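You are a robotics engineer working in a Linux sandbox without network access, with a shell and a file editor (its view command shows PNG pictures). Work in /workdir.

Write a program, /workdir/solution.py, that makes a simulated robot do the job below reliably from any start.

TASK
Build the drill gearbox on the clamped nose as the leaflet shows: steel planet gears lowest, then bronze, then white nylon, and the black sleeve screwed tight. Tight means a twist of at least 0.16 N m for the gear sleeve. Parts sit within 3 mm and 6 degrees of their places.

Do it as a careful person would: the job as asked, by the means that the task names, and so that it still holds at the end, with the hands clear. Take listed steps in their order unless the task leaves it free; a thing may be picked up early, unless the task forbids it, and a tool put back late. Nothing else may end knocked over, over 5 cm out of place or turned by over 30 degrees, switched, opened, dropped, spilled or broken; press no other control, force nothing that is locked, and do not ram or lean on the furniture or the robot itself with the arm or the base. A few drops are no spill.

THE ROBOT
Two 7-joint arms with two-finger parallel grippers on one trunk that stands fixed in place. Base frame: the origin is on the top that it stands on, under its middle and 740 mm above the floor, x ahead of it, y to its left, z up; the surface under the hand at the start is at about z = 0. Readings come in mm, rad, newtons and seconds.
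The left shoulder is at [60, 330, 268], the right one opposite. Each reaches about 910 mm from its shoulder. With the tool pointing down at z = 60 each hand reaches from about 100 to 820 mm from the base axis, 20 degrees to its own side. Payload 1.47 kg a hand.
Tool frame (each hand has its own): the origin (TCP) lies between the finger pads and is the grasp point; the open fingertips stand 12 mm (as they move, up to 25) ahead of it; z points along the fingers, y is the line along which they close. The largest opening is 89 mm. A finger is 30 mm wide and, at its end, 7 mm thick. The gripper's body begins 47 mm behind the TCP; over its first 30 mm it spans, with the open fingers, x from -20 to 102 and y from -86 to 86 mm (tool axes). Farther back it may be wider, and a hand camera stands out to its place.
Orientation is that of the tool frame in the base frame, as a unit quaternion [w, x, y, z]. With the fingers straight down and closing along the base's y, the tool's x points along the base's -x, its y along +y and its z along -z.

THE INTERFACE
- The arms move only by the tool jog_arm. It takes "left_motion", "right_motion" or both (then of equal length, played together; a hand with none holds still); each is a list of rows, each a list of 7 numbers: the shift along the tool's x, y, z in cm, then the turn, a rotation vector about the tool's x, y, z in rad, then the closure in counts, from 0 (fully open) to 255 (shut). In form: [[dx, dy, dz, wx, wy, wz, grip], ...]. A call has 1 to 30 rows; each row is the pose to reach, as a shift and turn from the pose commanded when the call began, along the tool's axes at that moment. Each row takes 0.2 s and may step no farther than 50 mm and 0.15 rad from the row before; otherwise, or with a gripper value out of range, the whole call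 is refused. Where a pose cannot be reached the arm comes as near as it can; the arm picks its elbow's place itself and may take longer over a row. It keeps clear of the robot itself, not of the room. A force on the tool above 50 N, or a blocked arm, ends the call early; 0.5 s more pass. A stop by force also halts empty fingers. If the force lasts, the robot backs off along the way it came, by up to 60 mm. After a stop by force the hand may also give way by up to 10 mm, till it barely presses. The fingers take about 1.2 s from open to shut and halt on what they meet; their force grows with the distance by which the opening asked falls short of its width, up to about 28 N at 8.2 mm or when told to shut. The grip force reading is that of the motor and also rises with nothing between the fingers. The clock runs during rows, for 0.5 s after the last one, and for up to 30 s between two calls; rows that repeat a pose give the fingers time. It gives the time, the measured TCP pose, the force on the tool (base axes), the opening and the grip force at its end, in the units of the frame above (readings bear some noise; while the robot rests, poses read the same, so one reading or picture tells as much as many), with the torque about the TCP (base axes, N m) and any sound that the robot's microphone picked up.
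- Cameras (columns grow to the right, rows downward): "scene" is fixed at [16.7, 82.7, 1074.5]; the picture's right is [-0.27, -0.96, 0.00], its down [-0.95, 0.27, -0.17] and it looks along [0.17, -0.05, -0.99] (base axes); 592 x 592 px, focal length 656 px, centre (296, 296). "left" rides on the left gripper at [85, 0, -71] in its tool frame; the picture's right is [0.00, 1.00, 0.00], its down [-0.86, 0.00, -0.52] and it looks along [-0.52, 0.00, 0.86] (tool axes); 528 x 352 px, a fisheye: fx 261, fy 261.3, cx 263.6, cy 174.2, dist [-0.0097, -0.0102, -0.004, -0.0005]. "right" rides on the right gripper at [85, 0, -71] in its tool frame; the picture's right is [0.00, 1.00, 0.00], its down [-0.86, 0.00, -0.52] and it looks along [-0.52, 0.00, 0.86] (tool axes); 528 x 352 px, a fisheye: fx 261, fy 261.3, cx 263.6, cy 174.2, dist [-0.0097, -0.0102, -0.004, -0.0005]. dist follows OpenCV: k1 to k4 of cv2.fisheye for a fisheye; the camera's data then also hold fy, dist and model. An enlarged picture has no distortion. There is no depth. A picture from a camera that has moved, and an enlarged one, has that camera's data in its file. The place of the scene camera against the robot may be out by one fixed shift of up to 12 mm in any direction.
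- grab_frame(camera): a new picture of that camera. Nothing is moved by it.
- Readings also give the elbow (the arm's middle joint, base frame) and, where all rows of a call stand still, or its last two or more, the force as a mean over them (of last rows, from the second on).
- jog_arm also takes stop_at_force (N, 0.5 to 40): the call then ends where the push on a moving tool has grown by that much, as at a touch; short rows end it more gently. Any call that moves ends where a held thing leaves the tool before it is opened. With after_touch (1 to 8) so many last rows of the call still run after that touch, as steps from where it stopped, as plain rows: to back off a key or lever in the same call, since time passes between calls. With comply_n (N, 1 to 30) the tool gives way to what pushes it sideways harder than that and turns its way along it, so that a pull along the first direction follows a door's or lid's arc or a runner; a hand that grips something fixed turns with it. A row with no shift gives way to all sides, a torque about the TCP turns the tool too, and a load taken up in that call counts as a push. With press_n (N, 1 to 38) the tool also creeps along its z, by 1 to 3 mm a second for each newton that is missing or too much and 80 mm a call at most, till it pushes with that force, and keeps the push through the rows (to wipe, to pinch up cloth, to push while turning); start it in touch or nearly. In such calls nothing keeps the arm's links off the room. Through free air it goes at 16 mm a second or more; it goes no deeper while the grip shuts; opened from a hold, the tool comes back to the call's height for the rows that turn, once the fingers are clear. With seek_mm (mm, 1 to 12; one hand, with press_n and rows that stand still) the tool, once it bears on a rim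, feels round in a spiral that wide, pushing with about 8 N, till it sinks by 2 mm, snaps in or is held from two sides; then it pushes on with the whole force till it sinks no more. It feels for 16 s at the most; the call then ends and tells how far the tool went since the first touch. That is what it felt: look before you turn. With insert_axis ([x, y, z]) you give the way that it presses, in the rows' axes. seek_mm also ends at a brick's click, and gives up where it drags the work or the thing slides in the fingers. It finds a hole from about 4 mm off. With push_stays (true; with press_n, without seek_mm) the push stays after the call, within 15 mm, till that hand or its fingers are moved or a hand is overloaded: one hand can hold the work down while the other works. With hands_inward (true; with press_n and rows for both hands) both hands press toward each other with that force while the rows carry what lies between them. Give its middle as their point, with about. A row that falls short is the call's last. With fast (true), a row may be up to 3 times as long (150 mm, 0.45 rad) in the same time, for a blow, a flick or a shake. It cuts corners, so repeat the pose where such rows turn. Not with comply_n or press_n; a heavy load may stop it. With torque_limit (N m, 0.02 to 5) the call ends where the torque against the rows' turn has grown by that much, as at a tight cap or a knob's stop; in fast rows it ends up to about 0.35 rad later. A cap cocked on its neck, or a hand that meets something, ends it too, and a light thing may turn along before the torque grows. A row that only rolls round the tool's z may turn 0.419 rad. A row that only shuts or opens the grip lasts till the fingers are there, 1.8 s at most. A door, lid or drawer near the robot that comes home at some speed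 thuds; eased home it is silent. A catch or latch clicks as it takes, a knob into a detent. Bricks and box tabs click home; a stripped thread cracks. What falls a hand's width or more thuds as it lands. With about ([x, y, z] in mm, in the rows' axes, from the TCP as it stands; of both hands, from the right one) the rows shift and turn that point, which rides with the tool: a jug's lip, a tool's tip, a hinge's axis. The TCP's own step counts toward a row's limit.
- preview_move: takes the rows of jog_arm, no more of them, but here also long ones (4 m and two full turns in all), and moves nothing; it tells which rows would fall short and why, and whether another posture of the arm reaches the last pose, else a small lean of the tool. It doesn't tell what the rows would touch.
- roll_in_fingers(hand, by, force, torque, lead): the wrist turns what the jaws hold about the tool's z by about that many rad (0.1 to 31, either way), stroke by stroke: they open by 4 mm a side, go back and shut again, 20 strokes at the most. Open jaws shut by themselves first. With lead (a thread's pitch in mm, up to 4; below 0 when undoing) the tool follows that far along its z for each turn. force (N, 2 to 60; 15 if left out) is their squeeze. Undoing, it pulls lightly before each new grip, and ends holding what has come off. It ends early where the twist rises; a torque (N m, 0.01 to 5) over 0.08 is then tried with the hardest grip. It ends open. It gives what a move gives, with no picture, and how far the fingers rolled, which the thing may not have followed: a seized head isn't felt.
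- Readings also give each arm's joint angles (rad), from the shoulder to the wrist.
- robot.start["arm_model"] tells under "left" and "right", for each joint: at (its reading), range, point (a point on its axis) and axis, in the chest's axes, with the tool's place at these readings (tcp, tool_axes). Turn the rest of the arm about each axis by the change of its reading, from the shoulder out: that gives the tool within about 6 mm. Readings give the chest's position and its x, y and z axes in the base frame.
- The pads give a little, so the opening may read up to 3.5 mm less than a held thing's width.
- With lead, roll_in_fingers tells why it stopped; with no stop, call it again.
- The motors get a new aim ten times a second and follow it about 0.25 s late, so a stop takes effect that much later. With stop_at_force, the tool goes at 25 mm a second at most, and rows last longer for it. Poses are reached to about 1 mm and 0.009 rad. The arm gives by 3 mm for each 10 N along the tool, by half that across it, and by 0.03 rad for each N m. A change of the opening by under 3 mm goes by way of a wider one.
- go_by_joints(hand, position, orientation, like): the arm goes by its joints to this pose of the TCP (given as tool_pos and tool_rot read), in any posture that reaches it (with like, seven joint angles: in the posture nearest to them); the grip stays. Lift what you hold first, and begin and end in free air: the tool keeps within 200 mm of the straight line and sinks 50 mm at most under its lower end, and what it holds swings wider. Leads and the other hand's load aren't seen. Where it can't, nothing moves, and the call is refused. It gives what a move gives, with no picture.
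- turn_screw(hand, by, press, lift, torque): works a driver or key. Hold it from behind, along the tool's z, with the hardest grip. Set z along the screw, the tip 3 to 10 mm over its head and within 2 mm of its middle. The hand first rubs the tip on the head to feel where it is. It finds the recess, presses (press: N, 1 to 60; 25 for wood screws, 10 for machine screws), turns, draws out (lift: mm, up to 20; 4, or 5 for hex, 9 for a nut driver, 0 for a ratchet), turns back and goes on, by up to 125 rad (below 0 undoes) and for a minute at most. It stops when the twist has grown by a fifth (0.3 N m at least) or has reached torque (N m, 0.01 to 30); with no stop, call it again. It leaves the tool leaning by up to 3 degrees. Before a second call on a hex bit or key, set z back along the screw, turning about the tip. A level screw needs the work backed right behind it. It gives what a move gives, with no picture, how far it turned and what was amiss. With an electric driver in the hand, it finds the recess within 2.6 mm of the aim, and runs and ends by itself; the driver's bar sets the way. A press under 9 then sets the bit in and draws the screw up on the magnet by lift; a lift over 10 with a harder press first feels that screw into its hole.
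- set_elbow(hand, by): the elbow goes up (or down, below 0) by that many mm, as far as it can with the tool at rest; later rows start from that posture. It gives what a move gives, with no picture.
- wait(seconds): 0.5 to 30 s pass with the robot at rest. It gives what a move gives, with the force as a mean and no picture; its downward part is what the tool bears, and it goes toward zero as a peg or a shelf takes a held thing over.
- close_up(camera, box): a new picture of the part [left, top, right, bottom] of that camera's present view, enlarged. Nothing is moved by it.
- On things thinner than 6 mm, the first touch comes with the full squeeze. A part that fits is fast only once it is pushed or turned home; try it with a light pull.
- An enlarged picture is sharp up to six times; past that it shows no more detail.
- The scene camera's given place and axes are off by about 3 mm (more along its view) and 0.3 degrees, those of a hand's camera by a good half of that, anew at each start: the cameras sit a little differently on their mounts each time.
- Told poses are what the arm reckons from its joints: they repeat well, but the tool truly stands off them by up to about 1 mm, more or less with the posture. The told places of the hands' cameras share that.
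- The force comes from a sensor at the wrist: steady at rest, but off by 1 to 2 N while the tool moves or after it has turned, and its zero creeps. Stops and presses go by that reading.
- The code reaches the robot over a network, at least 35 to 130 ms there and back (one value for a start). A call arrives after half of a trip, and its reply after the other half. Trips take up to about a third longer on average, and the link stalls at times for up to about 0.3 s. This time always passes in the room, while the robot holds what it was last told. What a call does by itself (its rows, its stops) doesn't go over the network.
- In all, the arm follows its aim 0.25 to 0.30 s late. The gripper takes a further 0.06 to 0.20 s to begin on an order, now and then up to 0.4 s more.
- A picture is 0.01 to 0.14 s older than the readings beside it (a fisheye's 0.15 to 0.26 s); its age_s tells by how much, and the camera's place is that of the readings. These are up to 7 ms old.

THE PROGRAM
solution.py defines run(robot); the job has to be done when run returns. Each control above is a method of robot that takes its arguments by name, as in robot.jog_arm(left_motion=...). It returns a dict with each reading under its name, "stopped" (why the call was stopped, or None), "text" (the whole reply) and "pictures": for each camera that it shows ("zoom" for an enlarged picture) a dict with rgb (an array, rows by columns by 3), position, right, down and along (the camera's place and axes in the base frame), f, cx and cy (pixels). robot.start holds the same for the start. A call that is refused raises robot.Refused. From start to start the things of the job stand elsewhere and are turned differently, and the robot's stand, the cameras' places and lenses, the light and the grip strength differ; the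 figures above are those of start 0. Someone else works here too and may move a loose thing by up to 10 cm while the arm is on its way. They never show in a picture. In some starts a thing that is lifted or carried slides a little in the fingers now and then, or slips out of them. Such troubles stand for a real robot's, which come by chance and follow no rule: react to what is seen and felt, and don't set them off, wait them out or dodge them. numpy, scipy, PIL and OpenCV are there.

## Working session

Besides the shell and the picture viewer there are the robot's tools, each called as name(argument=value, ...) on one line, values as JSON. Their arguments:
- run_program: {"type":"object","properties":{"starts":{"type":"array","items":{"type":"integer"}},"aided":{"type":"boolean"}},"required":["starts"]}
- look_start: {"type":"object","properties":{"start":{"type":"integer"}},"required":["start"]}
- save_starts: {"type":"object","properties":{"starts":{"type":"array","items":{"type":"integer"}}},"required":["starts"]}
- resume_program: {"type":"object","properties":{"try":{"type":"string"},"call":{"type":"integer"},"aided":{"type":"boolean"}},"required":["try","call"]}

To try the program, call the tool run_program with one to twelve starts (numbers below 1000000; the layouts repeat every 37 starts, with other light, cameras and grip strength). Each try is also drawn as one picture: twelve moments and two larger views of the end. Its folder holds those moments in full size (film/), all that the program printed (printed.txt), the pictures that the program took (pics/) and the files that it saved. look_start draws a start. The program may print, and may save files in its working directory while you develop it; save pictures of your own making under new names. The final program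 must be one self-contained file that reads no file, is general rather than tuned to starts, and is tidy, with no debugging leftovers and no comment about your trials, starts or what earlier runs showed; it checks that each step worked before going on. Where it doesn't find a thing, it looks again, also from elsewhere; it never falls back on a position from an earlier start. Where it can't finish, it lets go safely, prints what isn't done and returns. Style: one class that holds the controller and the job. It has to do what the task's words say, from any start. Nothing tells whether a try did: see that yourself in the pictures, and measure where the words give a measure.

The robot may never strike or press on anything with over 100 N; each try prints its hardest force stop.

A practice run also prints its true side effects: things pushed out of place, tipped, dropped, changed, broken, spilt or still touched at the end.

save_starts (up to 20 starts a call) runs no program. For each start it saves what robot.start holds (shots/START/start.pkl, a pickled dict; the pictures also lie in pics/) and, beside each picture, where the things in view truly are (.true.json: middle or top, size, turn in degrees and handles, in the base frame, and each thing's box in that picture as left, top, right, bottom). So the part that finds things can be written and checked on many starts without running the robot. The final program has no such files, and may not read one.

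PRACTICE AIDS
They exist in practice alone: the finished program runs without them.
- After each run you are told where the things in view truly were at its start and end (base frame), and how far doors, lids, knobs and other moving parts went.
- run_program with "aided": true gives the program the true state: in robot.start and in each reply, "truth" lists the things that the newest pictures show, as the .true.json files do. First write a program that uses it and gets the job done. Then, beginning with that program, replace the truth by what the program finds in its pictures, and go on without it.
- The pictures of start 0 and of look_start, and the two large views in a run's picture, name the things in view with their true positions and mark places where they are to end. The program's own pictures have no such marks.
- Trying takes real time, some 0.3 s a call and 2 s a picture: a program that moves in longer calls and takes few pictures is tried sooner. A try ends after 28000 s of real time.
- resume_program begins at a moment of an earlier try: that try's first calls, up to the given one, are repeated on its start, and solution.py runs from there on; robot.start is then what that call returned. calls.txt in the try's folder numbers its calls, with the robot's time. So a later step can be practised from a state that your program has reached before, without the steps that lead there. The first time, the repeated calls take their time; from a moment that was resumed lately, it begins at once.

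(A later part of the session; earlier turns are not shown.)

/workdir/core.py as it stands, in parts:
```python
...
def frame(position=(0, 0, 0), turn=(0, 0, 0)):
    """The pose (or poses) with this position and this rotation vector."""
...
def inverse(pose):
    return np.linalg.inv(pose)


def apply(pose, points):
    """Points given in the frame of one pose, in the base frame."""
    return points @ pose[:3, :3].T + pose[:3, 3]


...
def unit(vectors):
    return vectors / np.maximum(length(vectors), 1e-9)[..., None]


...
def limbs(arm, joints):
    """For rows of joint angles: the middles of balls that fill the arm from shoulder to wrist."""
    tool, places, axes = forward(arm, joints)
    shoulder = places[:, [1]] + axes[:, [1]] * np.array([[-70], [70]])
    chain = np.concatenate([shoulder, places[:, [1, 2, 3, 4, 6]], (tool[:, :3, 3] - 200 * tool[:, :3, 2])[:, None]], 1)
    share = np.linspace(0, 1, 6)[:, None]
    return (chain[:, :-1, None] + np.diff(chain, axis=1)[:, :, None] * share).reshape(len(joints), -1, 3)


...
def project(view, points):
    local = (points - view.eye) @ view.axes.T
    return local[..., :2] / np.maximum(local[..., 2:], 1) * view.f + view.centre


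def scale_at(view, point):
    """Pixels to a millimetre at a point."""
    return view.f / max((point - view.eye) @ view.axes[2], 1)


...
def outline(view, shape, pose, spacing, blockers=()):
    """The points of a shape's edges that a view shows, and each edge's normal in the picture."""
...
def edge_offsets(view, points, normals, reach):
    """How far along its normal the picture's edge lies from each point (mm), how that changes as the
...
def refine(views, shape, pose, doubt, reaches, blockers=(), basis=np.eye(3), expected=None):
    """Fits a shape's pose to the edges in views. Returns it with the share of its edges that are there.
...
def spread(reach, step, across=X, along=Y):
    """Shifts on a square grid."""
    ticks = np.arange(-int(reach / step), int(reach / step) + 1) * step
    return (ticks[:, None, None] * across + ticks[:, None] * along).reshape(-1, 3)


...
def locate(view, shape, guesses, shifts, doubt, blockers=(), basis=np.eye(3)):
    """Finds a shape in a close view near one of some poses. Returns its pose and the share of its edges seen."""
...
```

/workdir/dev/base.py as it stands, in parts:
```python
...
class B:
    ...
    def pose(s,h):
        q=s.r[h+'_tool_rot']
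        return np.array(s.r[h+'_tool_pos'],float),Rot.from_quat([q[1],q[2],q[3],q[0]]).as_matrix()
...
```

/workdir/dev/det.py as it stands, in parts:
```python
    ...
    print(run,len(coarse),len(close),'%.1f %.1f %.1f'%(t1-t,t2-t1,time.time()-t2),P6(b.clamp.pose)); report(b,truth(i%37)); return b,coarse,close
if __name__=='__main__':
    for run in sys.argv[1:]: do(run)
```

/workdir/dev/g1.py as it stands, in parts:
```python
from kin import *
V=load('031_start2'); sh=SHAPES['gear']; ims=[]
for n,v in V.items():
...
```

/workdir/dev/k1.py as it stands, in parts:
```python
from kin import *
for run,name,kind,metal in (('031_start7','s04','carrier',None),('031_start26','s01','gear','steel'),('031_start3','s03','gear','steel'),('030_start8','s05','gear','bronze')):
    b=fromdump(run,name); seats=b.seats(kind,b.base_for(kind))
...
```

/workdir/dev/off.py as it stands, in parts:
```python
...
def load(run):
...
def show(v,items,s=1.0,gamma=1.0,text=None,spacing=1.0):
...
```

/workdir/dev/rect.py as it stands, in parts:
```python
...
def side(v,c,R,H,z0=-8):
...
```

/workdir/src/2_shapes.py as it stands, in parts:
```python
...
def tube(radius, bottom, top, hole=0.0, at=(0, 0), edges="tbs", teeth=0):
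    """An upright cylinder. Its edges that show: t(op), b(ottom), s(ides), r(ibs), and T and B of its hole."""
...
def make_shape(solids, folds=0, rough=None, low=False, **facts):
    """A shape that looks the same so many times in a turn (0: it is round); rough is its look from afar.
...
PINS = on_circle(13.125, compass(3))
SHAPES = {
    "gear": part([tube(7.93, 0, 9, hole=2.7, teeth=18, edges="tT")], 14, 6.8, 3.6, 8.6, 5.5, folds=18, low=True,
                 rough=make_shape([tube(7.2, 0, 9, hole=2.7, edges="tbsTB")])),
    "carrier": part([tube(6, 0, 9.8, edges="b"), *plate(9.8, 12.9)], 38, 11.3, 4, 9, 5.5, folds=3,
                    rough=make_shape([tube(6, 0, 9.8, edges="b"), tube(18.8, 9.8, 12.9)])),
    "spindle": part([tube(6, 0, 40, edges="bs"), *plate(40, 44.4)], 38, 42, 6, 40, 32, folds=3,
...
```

View /tmp/o.png

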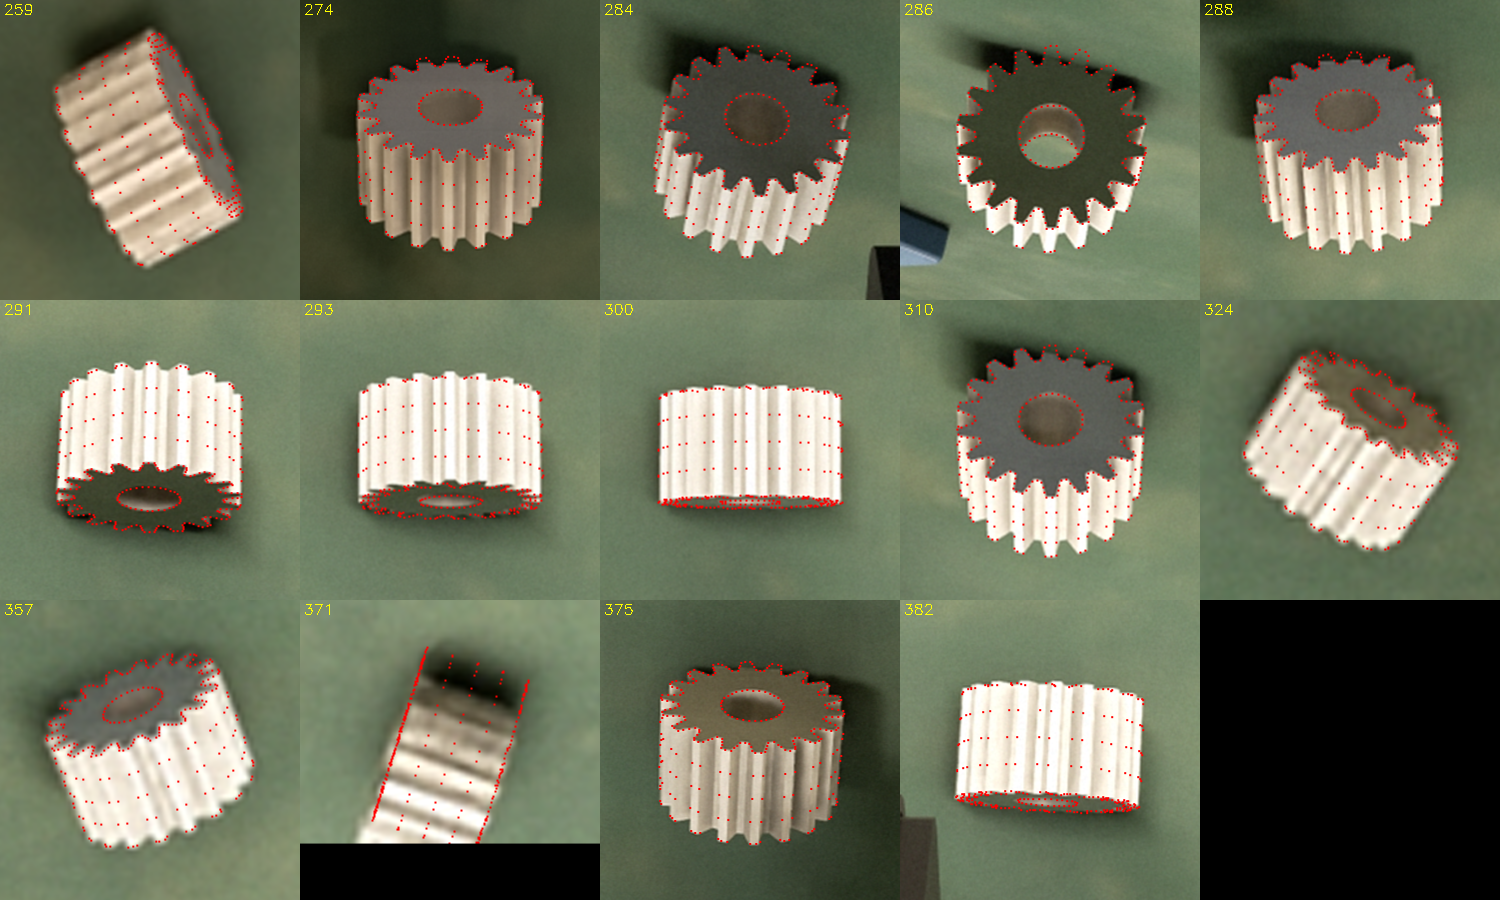

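```bash
cd /workdir/dev; cat > g2.py <<'E'
from kin import *
import re
def logged(run,pat):
    """(view, words, pose) of log lines"""
    V=load(run); n=0; out=[]
    for l in open(f'/workdir/runs/{run}/log.txt'):
        m=re.match(r'  #(\d+)',l)
        if m: n=int(m[1])
        elif re.match(pat,l) and n+1 in V:
            p=re.findall(r'\[([-\d.]+) ([-\d.]+) ([-\d.]+)\|tilt ([-\d.]+) yaw ([-\d.]+)\]',l)
            p=[float(a) for a in p[1 if l.startswith('refit') else 0]]
            out.append((V[n+1],l.split(),frame(p[:3],Z*np.radians(p[4]))))
    return out
def crop(v,items,P,R,size=400,text='',gamma=.6,spacing=.8):
    p=project(v,P); k=size/2/(R*scale_at(v,P)); im=show(v,items,s=k,spacing=spacing,gamma=gamma); c=(p+.5)*k
    im=cv2.warpAffine(im,np.float32([[1,0,size/2-c[0]],[0,1,size/2-c[1]]]),(size,size)); cv2.putText(im,'%d %s'%(v.n,text),(3,14),0,.5,(0,255,255),1); return im
def sheet(ims,c=4):
    ims=list(ims)
    while len(ims)%c: ims.append(0*ims[0])
    cv2.imwrite('/tmp/o.png',np.vstack([np.hstack(ims[i:i+c]) for i in range(0,len(ims),c)]))
if __name__=='__main__':
    ims=[]
    for v,w,T in logged('030_start8','(refit|sight|VERIFY) (carrier|spindle)'):
        if float(w[-1])<.69:
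            sh=SHAPES[w[1]]; pose,s=locate(v,sh,[T],spread(1,.5),[2,2,.1,.004,.004,.3])
            ims.append(crop(v,[(sh,pose)],apply(T,Z*sh.solids[2].top),24,text=w[0]+' '+w[-1]))
    sheet(ims[:12])
E
python3 g2.py
```

```text
(no output)
```

View /tmp/o.png

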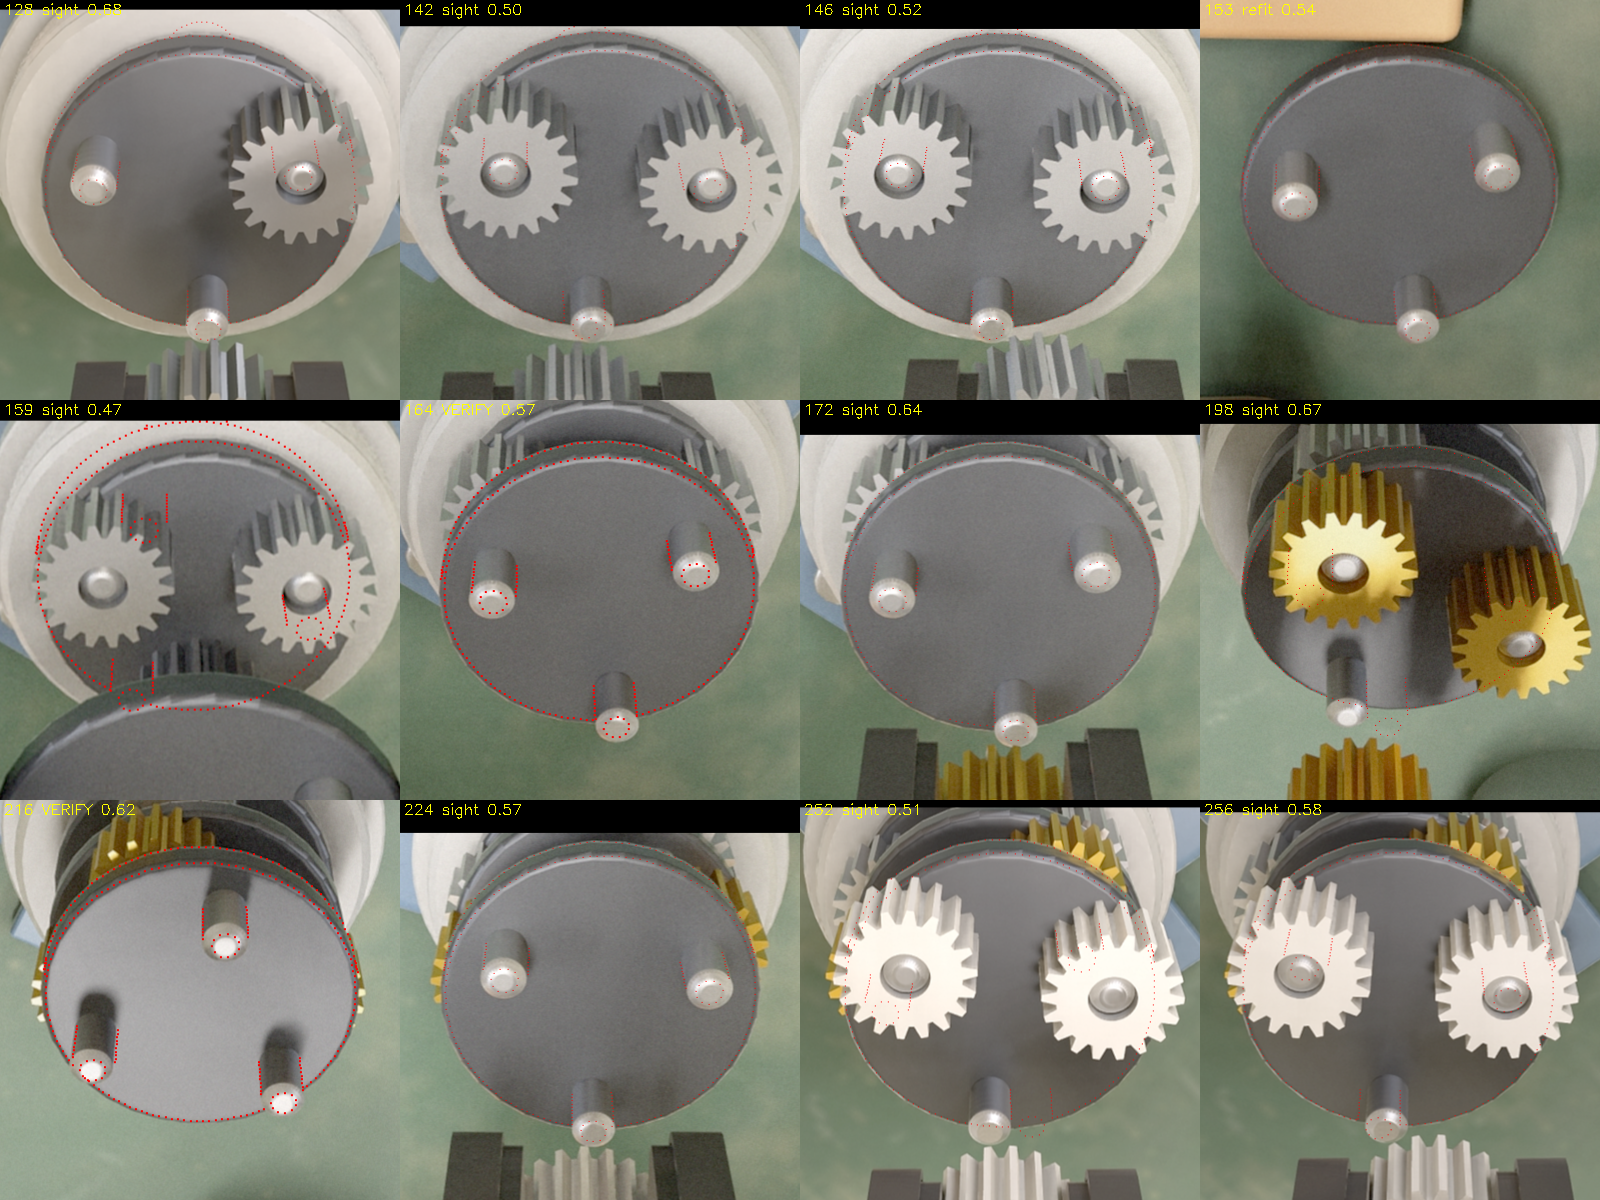

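```bash
cd /workdir; cd dev; cat > g3.py <<'E'
from g2 import *
import collections
def probe(v,pose,sh,r,z,at=(0,0),blk=()):
    e=make_shape([tube(r,z-.01,z,at=at,edges='t')])
    pts,nrm=outline(v,e,pose,max(r/12,.4),[(sh,pose),(v.hand,v.tool),*blk])
    if len(pts)<3: return None
    off,sl,dis,dk=edge_offsets(v,pts,nrm,.5)
    rad=unit(apply(inverse(pose),pts)*[1,1,0]-[*at,0])@pose[:3,:3].T
    near=rad@unit((v.eye-pose[:3,3])*[1,1,0])
    return np.column_stack([off*np.sign((sl*rad).sum(1)),dis,near])
S=collections.defaultdict(list)
for run in ('030_start8','031_start2','031_start7','031_start3'):
  for v,w,T in logged(run,'(refit|VERIFY) (carrier|spindle)'):
    if T[2,3]>3 and w[0]=='refit': continue
    sh=SHAPES[w[1]]; pose,s=locate(v,sh,[T],spread(1,.5),[2,2,.1,.004,.004,.3]); top=sh.solids[2].top; bot=sh.solids[1].bottom
    print(run,v.n,w[0],w[1],'%.2f'%s,end=' | ')
    for name,r,z,ats in (('bottom',19,bot,[(0,0)]),('shoulder',19,top-.4,[(0,0)]),('top',18.55,top,[(0,0)]),('pin',2.5,top+7.2,PINS[:,:2]),('tip',1.5,top+8.6,PINS[:,:2])):
        for at in ats:
            p=probe(v,pose,sh,r,z,at)
            if p is not None: S[w[1],name].append(p)
print()
for k,p in S.items():
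    p=np.vstack(p); s=''
    for nm,m in (('near',p[:,2]>.5),('side',abs(p[:,2])<.5),('far',p[:,2]<-.5)):
        q=p[m]; g=q[q[:,1]>.3]
        if len(g): s+='  %s n%d good %.2f off %.2f sd %.2f'%(nm,len(q),len(g)/len(q),np.median(g[:,0]),1.48*np.median(abs(g[:,0]-np.median(g[:,0]))))
    print(k,s)
E
python3 g3.py; cat > g4.py <<'E'
from g2 import *
V=load('030_start8'); ims=[]
for n in (153,164,216,224):
    v=V[n]; im=np.uint8(255*(v.rgb[...,::-1]/255)**.6); ims.append(cv2.resize(im[60:400,90:430],(780,780),interpolation=cv2.INTER_CUBIC))
sheet(ims,2)
E
python3 g4.py
```

```text
030_start8 96 refit spindle 0.75 | 030_start8 107 VERIFY spindle 0.78 | 030_start8 153 refit carrier 0.60 | 030_start8 164 VERIFY carrier 0.55 | 030_start8 205 refit carrier 0.75 | 030_start8 216 VERIFY carrier 0.69 | 031_start2 97 refit spindle 0.69 | 031_start2 108 VERIFY spindle 0.62 | 031_start2 163 refit carrier 0.74 | 031_start2 174 VERIFY carrier 0.61 | 031_start2 231 VERIFY carrier 0.65 | 031_start7 82 VERIFY spindle 0.61 | 031_start7 133 refit carrier 0.63 | 031_start3 108 VERIFY spindle 0.74 | 
('spindle', 'bottom')   near n150 good 1.00 off 0.02 sd 0.07  side n61 good 1.00 off 0.07 sd 0.17
('spindle', 'shoulder')   near n150 good 0.99 off -0.08 sd 0.32  side n142 good 0.97 off 0.08 sd 0.13  far n109 good 0.99 off -0.06 sd 0.08
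('spindle', 'top')   near n150 good 0.99 off 0.10 sd 0.24  side n145 good 0.99 off 0.19 sd 0.31  far n123 good 0.96 off 0.07 sd 0.10
('spindle', 'pin')   near n234 good 0.96 off -0.14 sd 0.18  side n220 good 0.89 off 0.05 sd 0.25  far n212 good 0.97 off 0.12 sd 0.30
('spindle', 'tip')   near n138 good 0.99 off -0.06 sd 0.28  side n127 good 0.83 off -0.08 sd 0.27  far n141 good 0.98 off 0.01 sd 0.29
('carrier', 'bottom')   near n200 good 0.99 off 0.06 sd 0.13  side n79 good 0.99 off 0.05 sd 0.10
('carrier', 'shoulder')   near n200 good 0.93 off -0.15 sd 0.26  side n200 good 0.99 off 0.08 sd 0.10  far n174 good 0.98 off 0.05 sd 0.16
('carrier', 'top')   near n200 good 0.99 off 0.04 sd 0.20  side n200 good 0.99 off 0.13 sd 0.28  far n173 good 0.97 off 0.13 sd 0.19
('carrier', 'pin')   near n312 good 0.94 off -0.26 sd 0.23  side n312 good 0.93 off 0.03 sd 0.26  far n291 good 0.92 off 0.15 sd 0.29
('carrier', 'tip')   near n183 good 0.97 off -0.11 sd 0.33  side n189 good 0.89 off 0.02 sd 0.25  far n180 good 0.96 off 0.11 sd 0.18
```

View /tmp/o.png

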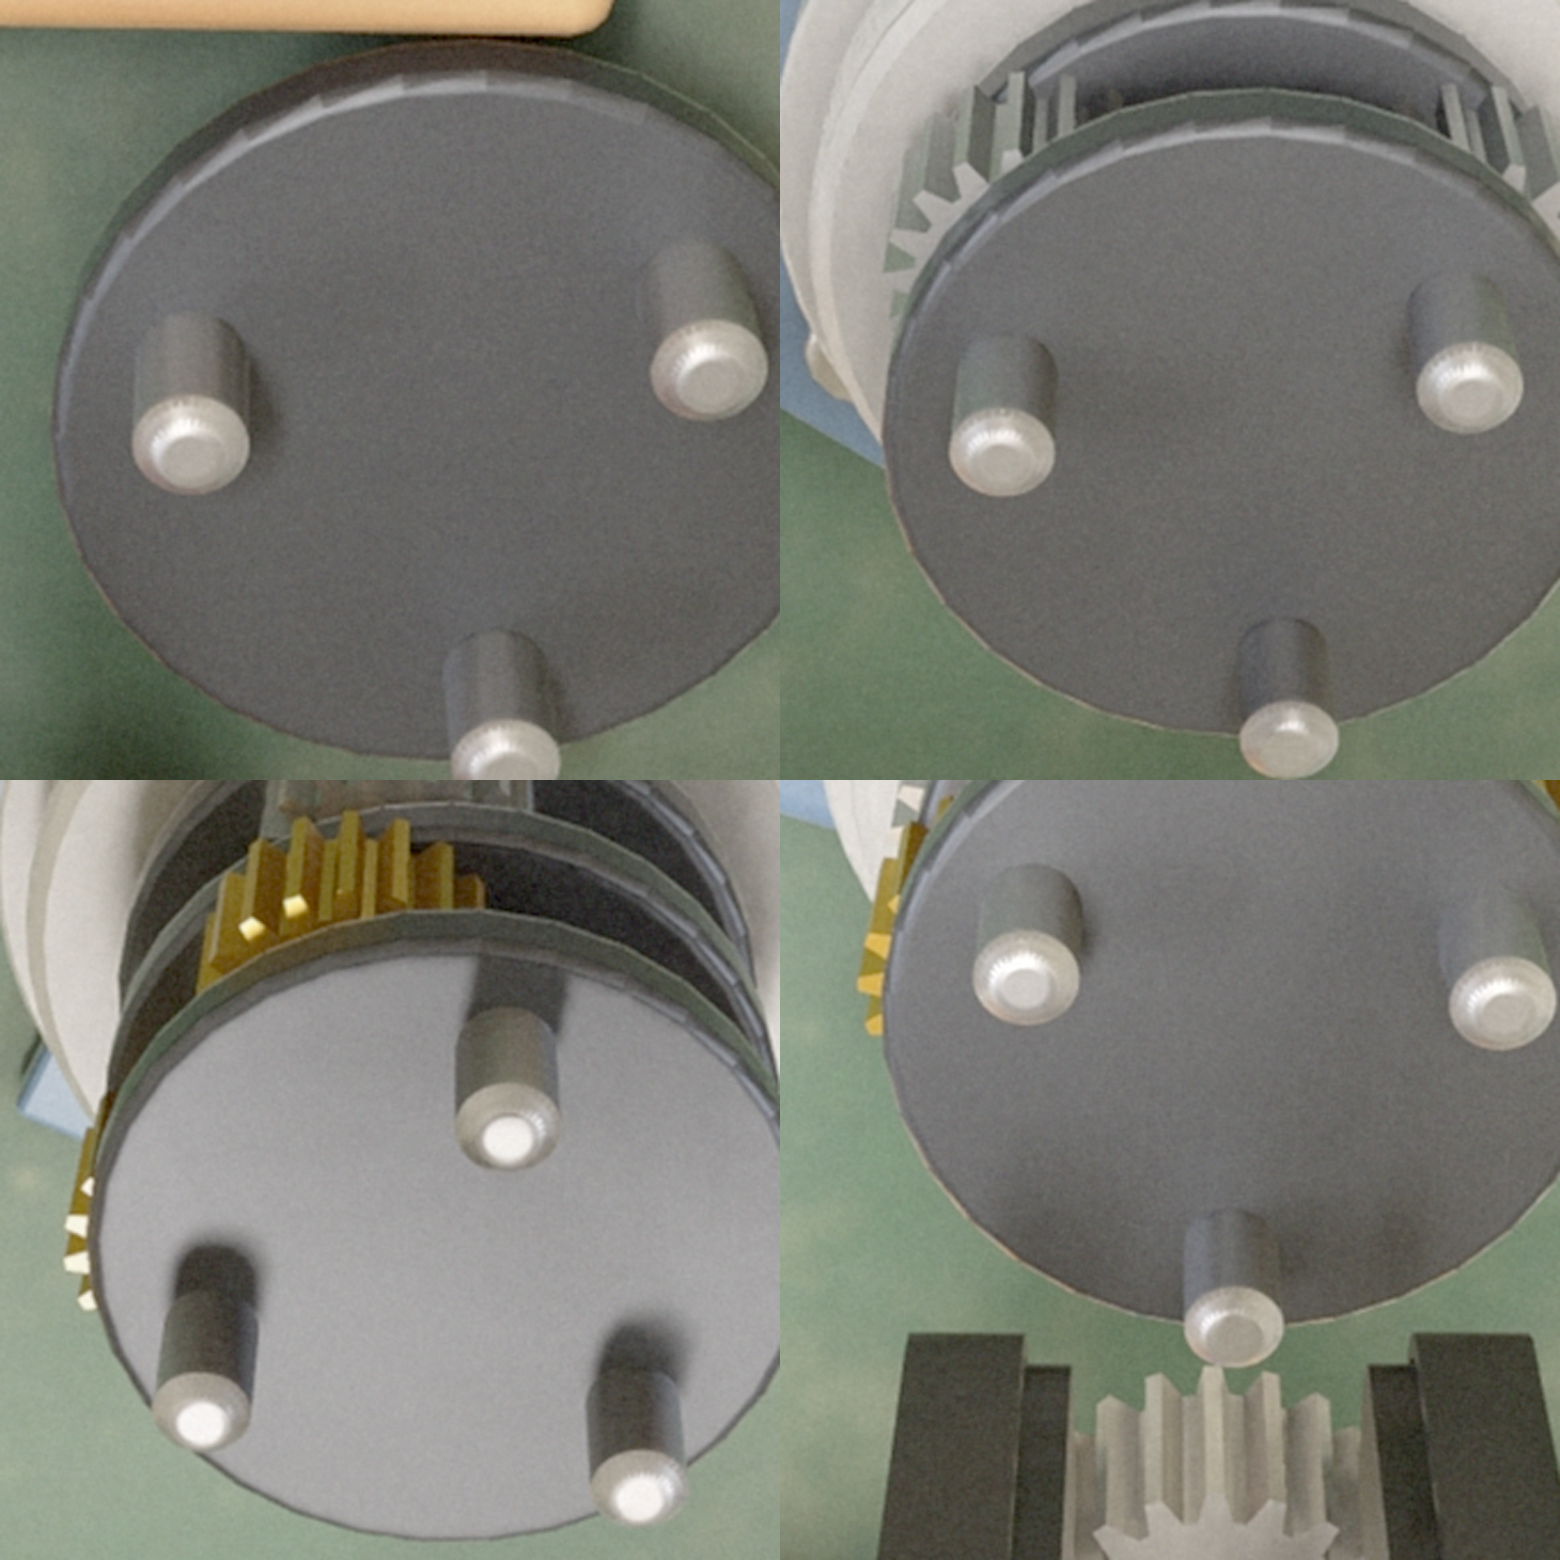

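```bash
cd /workdir/dev; cat > g5.py <<'E'
from g2 import *
data=[]
for run in ('030_start8','031_start2','031_start7','031_start3'):
  for v,w,T in logged(run,'(refit|VERIFY) (carrier|spindle)'):
    if T[2,3]>3 and w[0]=='refit': continue
    sh=SHAPES[w[1]]; pose,s=locate(v,sh,[T],spread(1,.5),[2,2,.1,.004,.004,.3]); data.append((v,w[1],pose))
def mk(kind,p):
    bot,top=(9.8,12.9) if kind=='carrier' else (40,44.4)
    bot+=p['b'+kind[0]]
    s=[tube(6,0,bot,edges='b' if kind=='carrier' else 'bs'),tube(p['R'],bot,top-p['ch'],edges='bts'),tube(p['rt'],top-p['ch'],top,edges=p['te'])]
    for at in PINS*p['pr']/13.125: s+=[tube(p['r'],top,top+p['zs'],at=at,edges='ts'),tube(p['tr'],top+p['zs'],top+p['zt'],at=at,edges='t')]
    return make_shape(s)
def score(p):
    sh={k:mk(k,p) for k in('carrier','spindle')}
    return np.array([refine([v],sh[k],T,[2,2,.1,.004,.004,.3],(.5,.3))[1] for v,k,T in data])
p=dict(bc=0,bs=0,R=19.03,ch=.8,rt=18.25,te='t',pr=13.125,r=2.5,zs=7.7,tr=1.25,zt=8.9)
best=score(p); print(best,best.mean())
for step in (.2,.1,.05):
  for k in ('zs','zt','tr','r','pr','R','ch','rt','bc','bs'):
    for d in (step,-step):
        while True:
            q={**p,k:round(p[k]+d,3)}; s=score(q)
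            if s.mean()>best.mean()+.001: p,best=q,s
            else: break
  print(p,best,best.mean())
print(score({**p,'te':''}))
E
time python3 g5.py
```

```text
[0.77 0.75 0.66 0.64 0.78 0.76 0.7  0.78 0.65 0.68 0.61 0.55 0.64 0.77] 0.6965163908616334
{'bc': -0.2, 'bs': 0, 'R': 19.23, 'ch': 0.6, 'rt': 18.25, 'te': 't', 'pr': 13.325, 'r': 2.5, 'zs': 7.5, 'tr': 1.25, 'zt': 8.9} [0.89 0.78 0.72 0.78 0.86 0.84 0.78 0.79 0.74 0.81 0.65 0.53 0.76 0.8 ] 0.7664767114768292
{'bc': -0.2, 'bs': -0.1, 'R': 19.23, 'ch': 0.6, 'rt': 18.25, 'te': 't', 'pr': 13.325, 'r': 2.5, 'zs': 7.5, 'tr': 1.25, 'zt': 8.9} [0.9  0.78 0.72 0.78 0.86 0.84 0.78 0.8  0.74 0.81 0.65 0.54 0.76 0.8 ] 0.7676425558498535
{'bc': -0.2, 'bs': -0.1, 'R': 19.23, 'ch': 0.6, 'rt': 18.25, 'te': 't', 'pr': 13.325, 'r': 2.5, 'zs': 7.5, 'tr': 1.2, 'zt': 8.9} [0.89 0.79 0.71 0.78 0.86 0.84 0.77 0.78 0.75 0.81 0.65 0.54 0.78 0.81] 0.7688324330334232
[0.88 0.86 0.77 0.84 0.84 0.76 0.84 0.81 0.83 0.89 0.75 0.5  0.81 0.79]
real	0m18.768s
user	0m19.121s
sys	0m0.604s
```

```bash
cd /workdir/dev; sed -n '1,/^def score/p' g5.py | sed '$d' > g6.py; cat >> g6.py <<'E'
p={'bc': -0.2, 'bs': -0.1, 'R': 19.23, 'ch': 0.6, 'rt': 18.25, 'te': '', 'pr': 13.325, 'r': 2.5, 'zs': 7.5, 'tr': 1.2, 'zt': 8.9}
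sh={k:mk(k,p) for k in('carrier','spindle')}
for v,k,T in data:
    P,s=refine([v],sh[k],T,[3,3,4,.01,.01,.3],(1,.7,.5,.3,.3)); print(v.n,v.side,k,'z %.1f dz %.2f %.2f'%(T[2,3],(P-T)[2,3],s))
def score(p):
    sh={k:mk(k,p) for k in('carrier','spindle')}
    return np.array([refine([v],sh[k],T,[3,3,4,.01,.01,.3],(.7,.5,.3))[1] for v,k,T in data])
best=score(p)
for step in (.2,.1,.05):
  for k in ('zs','zt','tr','r','pr','ch','bc','bs'):
    for d in (step,-step):
        while True:
            q={**p,k:round(p[k]+d,3)}; s=score(q)
            if s.mean()>best.mean()+.001: p,best=q,s
            else: break
  print(p,best,best.mean())
for run in ('030_start8','031_start2','031_start7','031_start3'):
  for v,w,T in logged(run,'(refit|VERIFY) (gear|ring|sleeve|motor)'):
    if v.n>270 and run=='031_start2': continue
    P,s=locate(v,SHAPES[w[1]],[T],spread(1,.5),[3,3,4,.01,.01,.3]); print(run[-2:],v.side[0],w[0][0],w[1][0],'%.1f'%(P-T)[2,3],end=' | ')
E
python3 g6.py
```

```text
96 left spindle z 0.1 dz -0.52 0.85
107 left spindle z 22.7 dz -0.80 0.86
153 right carrier z 0.3 dz -0.71 0.84
164 right carrier z 67.2 dz 0.14 0.83
205 right carrier z -0.2 dz -1.00 0.85
216 right carrier z 80.0 dz -0.62 0.78
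97 right spindle z 0.3 dz -0.49 0.82
108 right spindle z 22.8 dz -0.80 0.82
163 right carrier z 0.3 dz -0.65 0.89
174 right carrier z 67.3 dz 0.10 0.89
231 right carrier z 80.3 dz -0.04 0.72
82 left spindle z 22.7 dz -0.19 0.52
133 right carrier z -0.0 dz -4.33 0.65
108 left spindle z 22.6 dz -0.88 0.81
{'bc': -0.2, 'bs': -0.1, 'R': 19.23, 'ch': 0.6, 'rt': 18.25, 'te': '', 'pr': 13.325, 'r': 2.5, 'zs': 7.5, 'tr': 1.2, 'zt': 8.9} [0.87 0.85 0.83 0.82 0.84 0.8  0.83 0.81 0.89 0.86 0.75 0.52 0.7  0.81] 0.8000086533890796
{'bc': -0.2, 'bs': -0.1, 'R': 19.23, 'ch': 0.7, 'rt': 18.25, 'te': '', 'pr': 13.325, 'r': 2.5, 'zs': 7.5, 'tr': 1.2, 'zt': 9.0} [0.87 0.87 0.82 0.83 0.85 0.82 0.83 0.82 0.85 0.88 0.73 0.53 0.71 0.82] 0.8036816180087571
{'bc': -0.25, 'bs': -0.1, 'R': 19.23, 'ch': 0.7, 'rt': 18.25, 'te': '', 'pr': 13.325, 'r': 2.5, 'zs': 7.5, 'tr': 1.2, 'zt': 9.0} [0.87 0.87 0.84 0.84 0.85 0.81 0.83 0.82 0.87 0.87 0.74 0.53 0.71 0.82] 0.8053093921746752
t8 l r g 0.1 | t8 l V g 0.7 | t8 l r g 0.7 | t8 l V g 0.7 | t8 r r g 0.6 | t8 r V g 0.6 | t8 r r g 0.6 | t8 r V g 0.8 | t8 r r g 0.7 | t8 r V g 0.9 | t8 r r g 1.0 | t8 r V g 0.4 | t8 r r g 1.0 | t8 r V g 0.9 | t8 r r g 1.0 | t8 r V g 0.9 | t8 l r g 0.6 | t8 l V g 0.5 | t8 l r r 1.4 | t8 l V r 1.1 | t8 l r m 0.3 | t8 l V m -0.3 | t8 l r s 0.4 | t8 l V s 0.2 | t2 r r g 0.2 | t2 r V g 0.8 | t2 r r g 0.8 | t2 r V g 0.7 | t2 r r g 0.6 | t2 r V g 0.9 | t2 r r g 0.7 | t2 r V g 0.6 | t2 r r g 0.8 | t2 r V g 0.5 | t2 r r g 0.5 | t2 r V g 0.9 | t2 r r g 1.0 | t2 r V g 0.7 | t2 r r g 1.0 | t2 l r g 0.9 | t7 l r g 0.7 | t7 r r g 0.6 | t7 r V g 0.4 | t7 r r g 0.3 | t7 r V g 1.0 | t7 r r g 1.0 | t7 r V g 0.7 | t3 r r g 1.0 | t3 r V g 1.1 | t3 r r g 0.9 | t3 r V g 1.1 | 
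```

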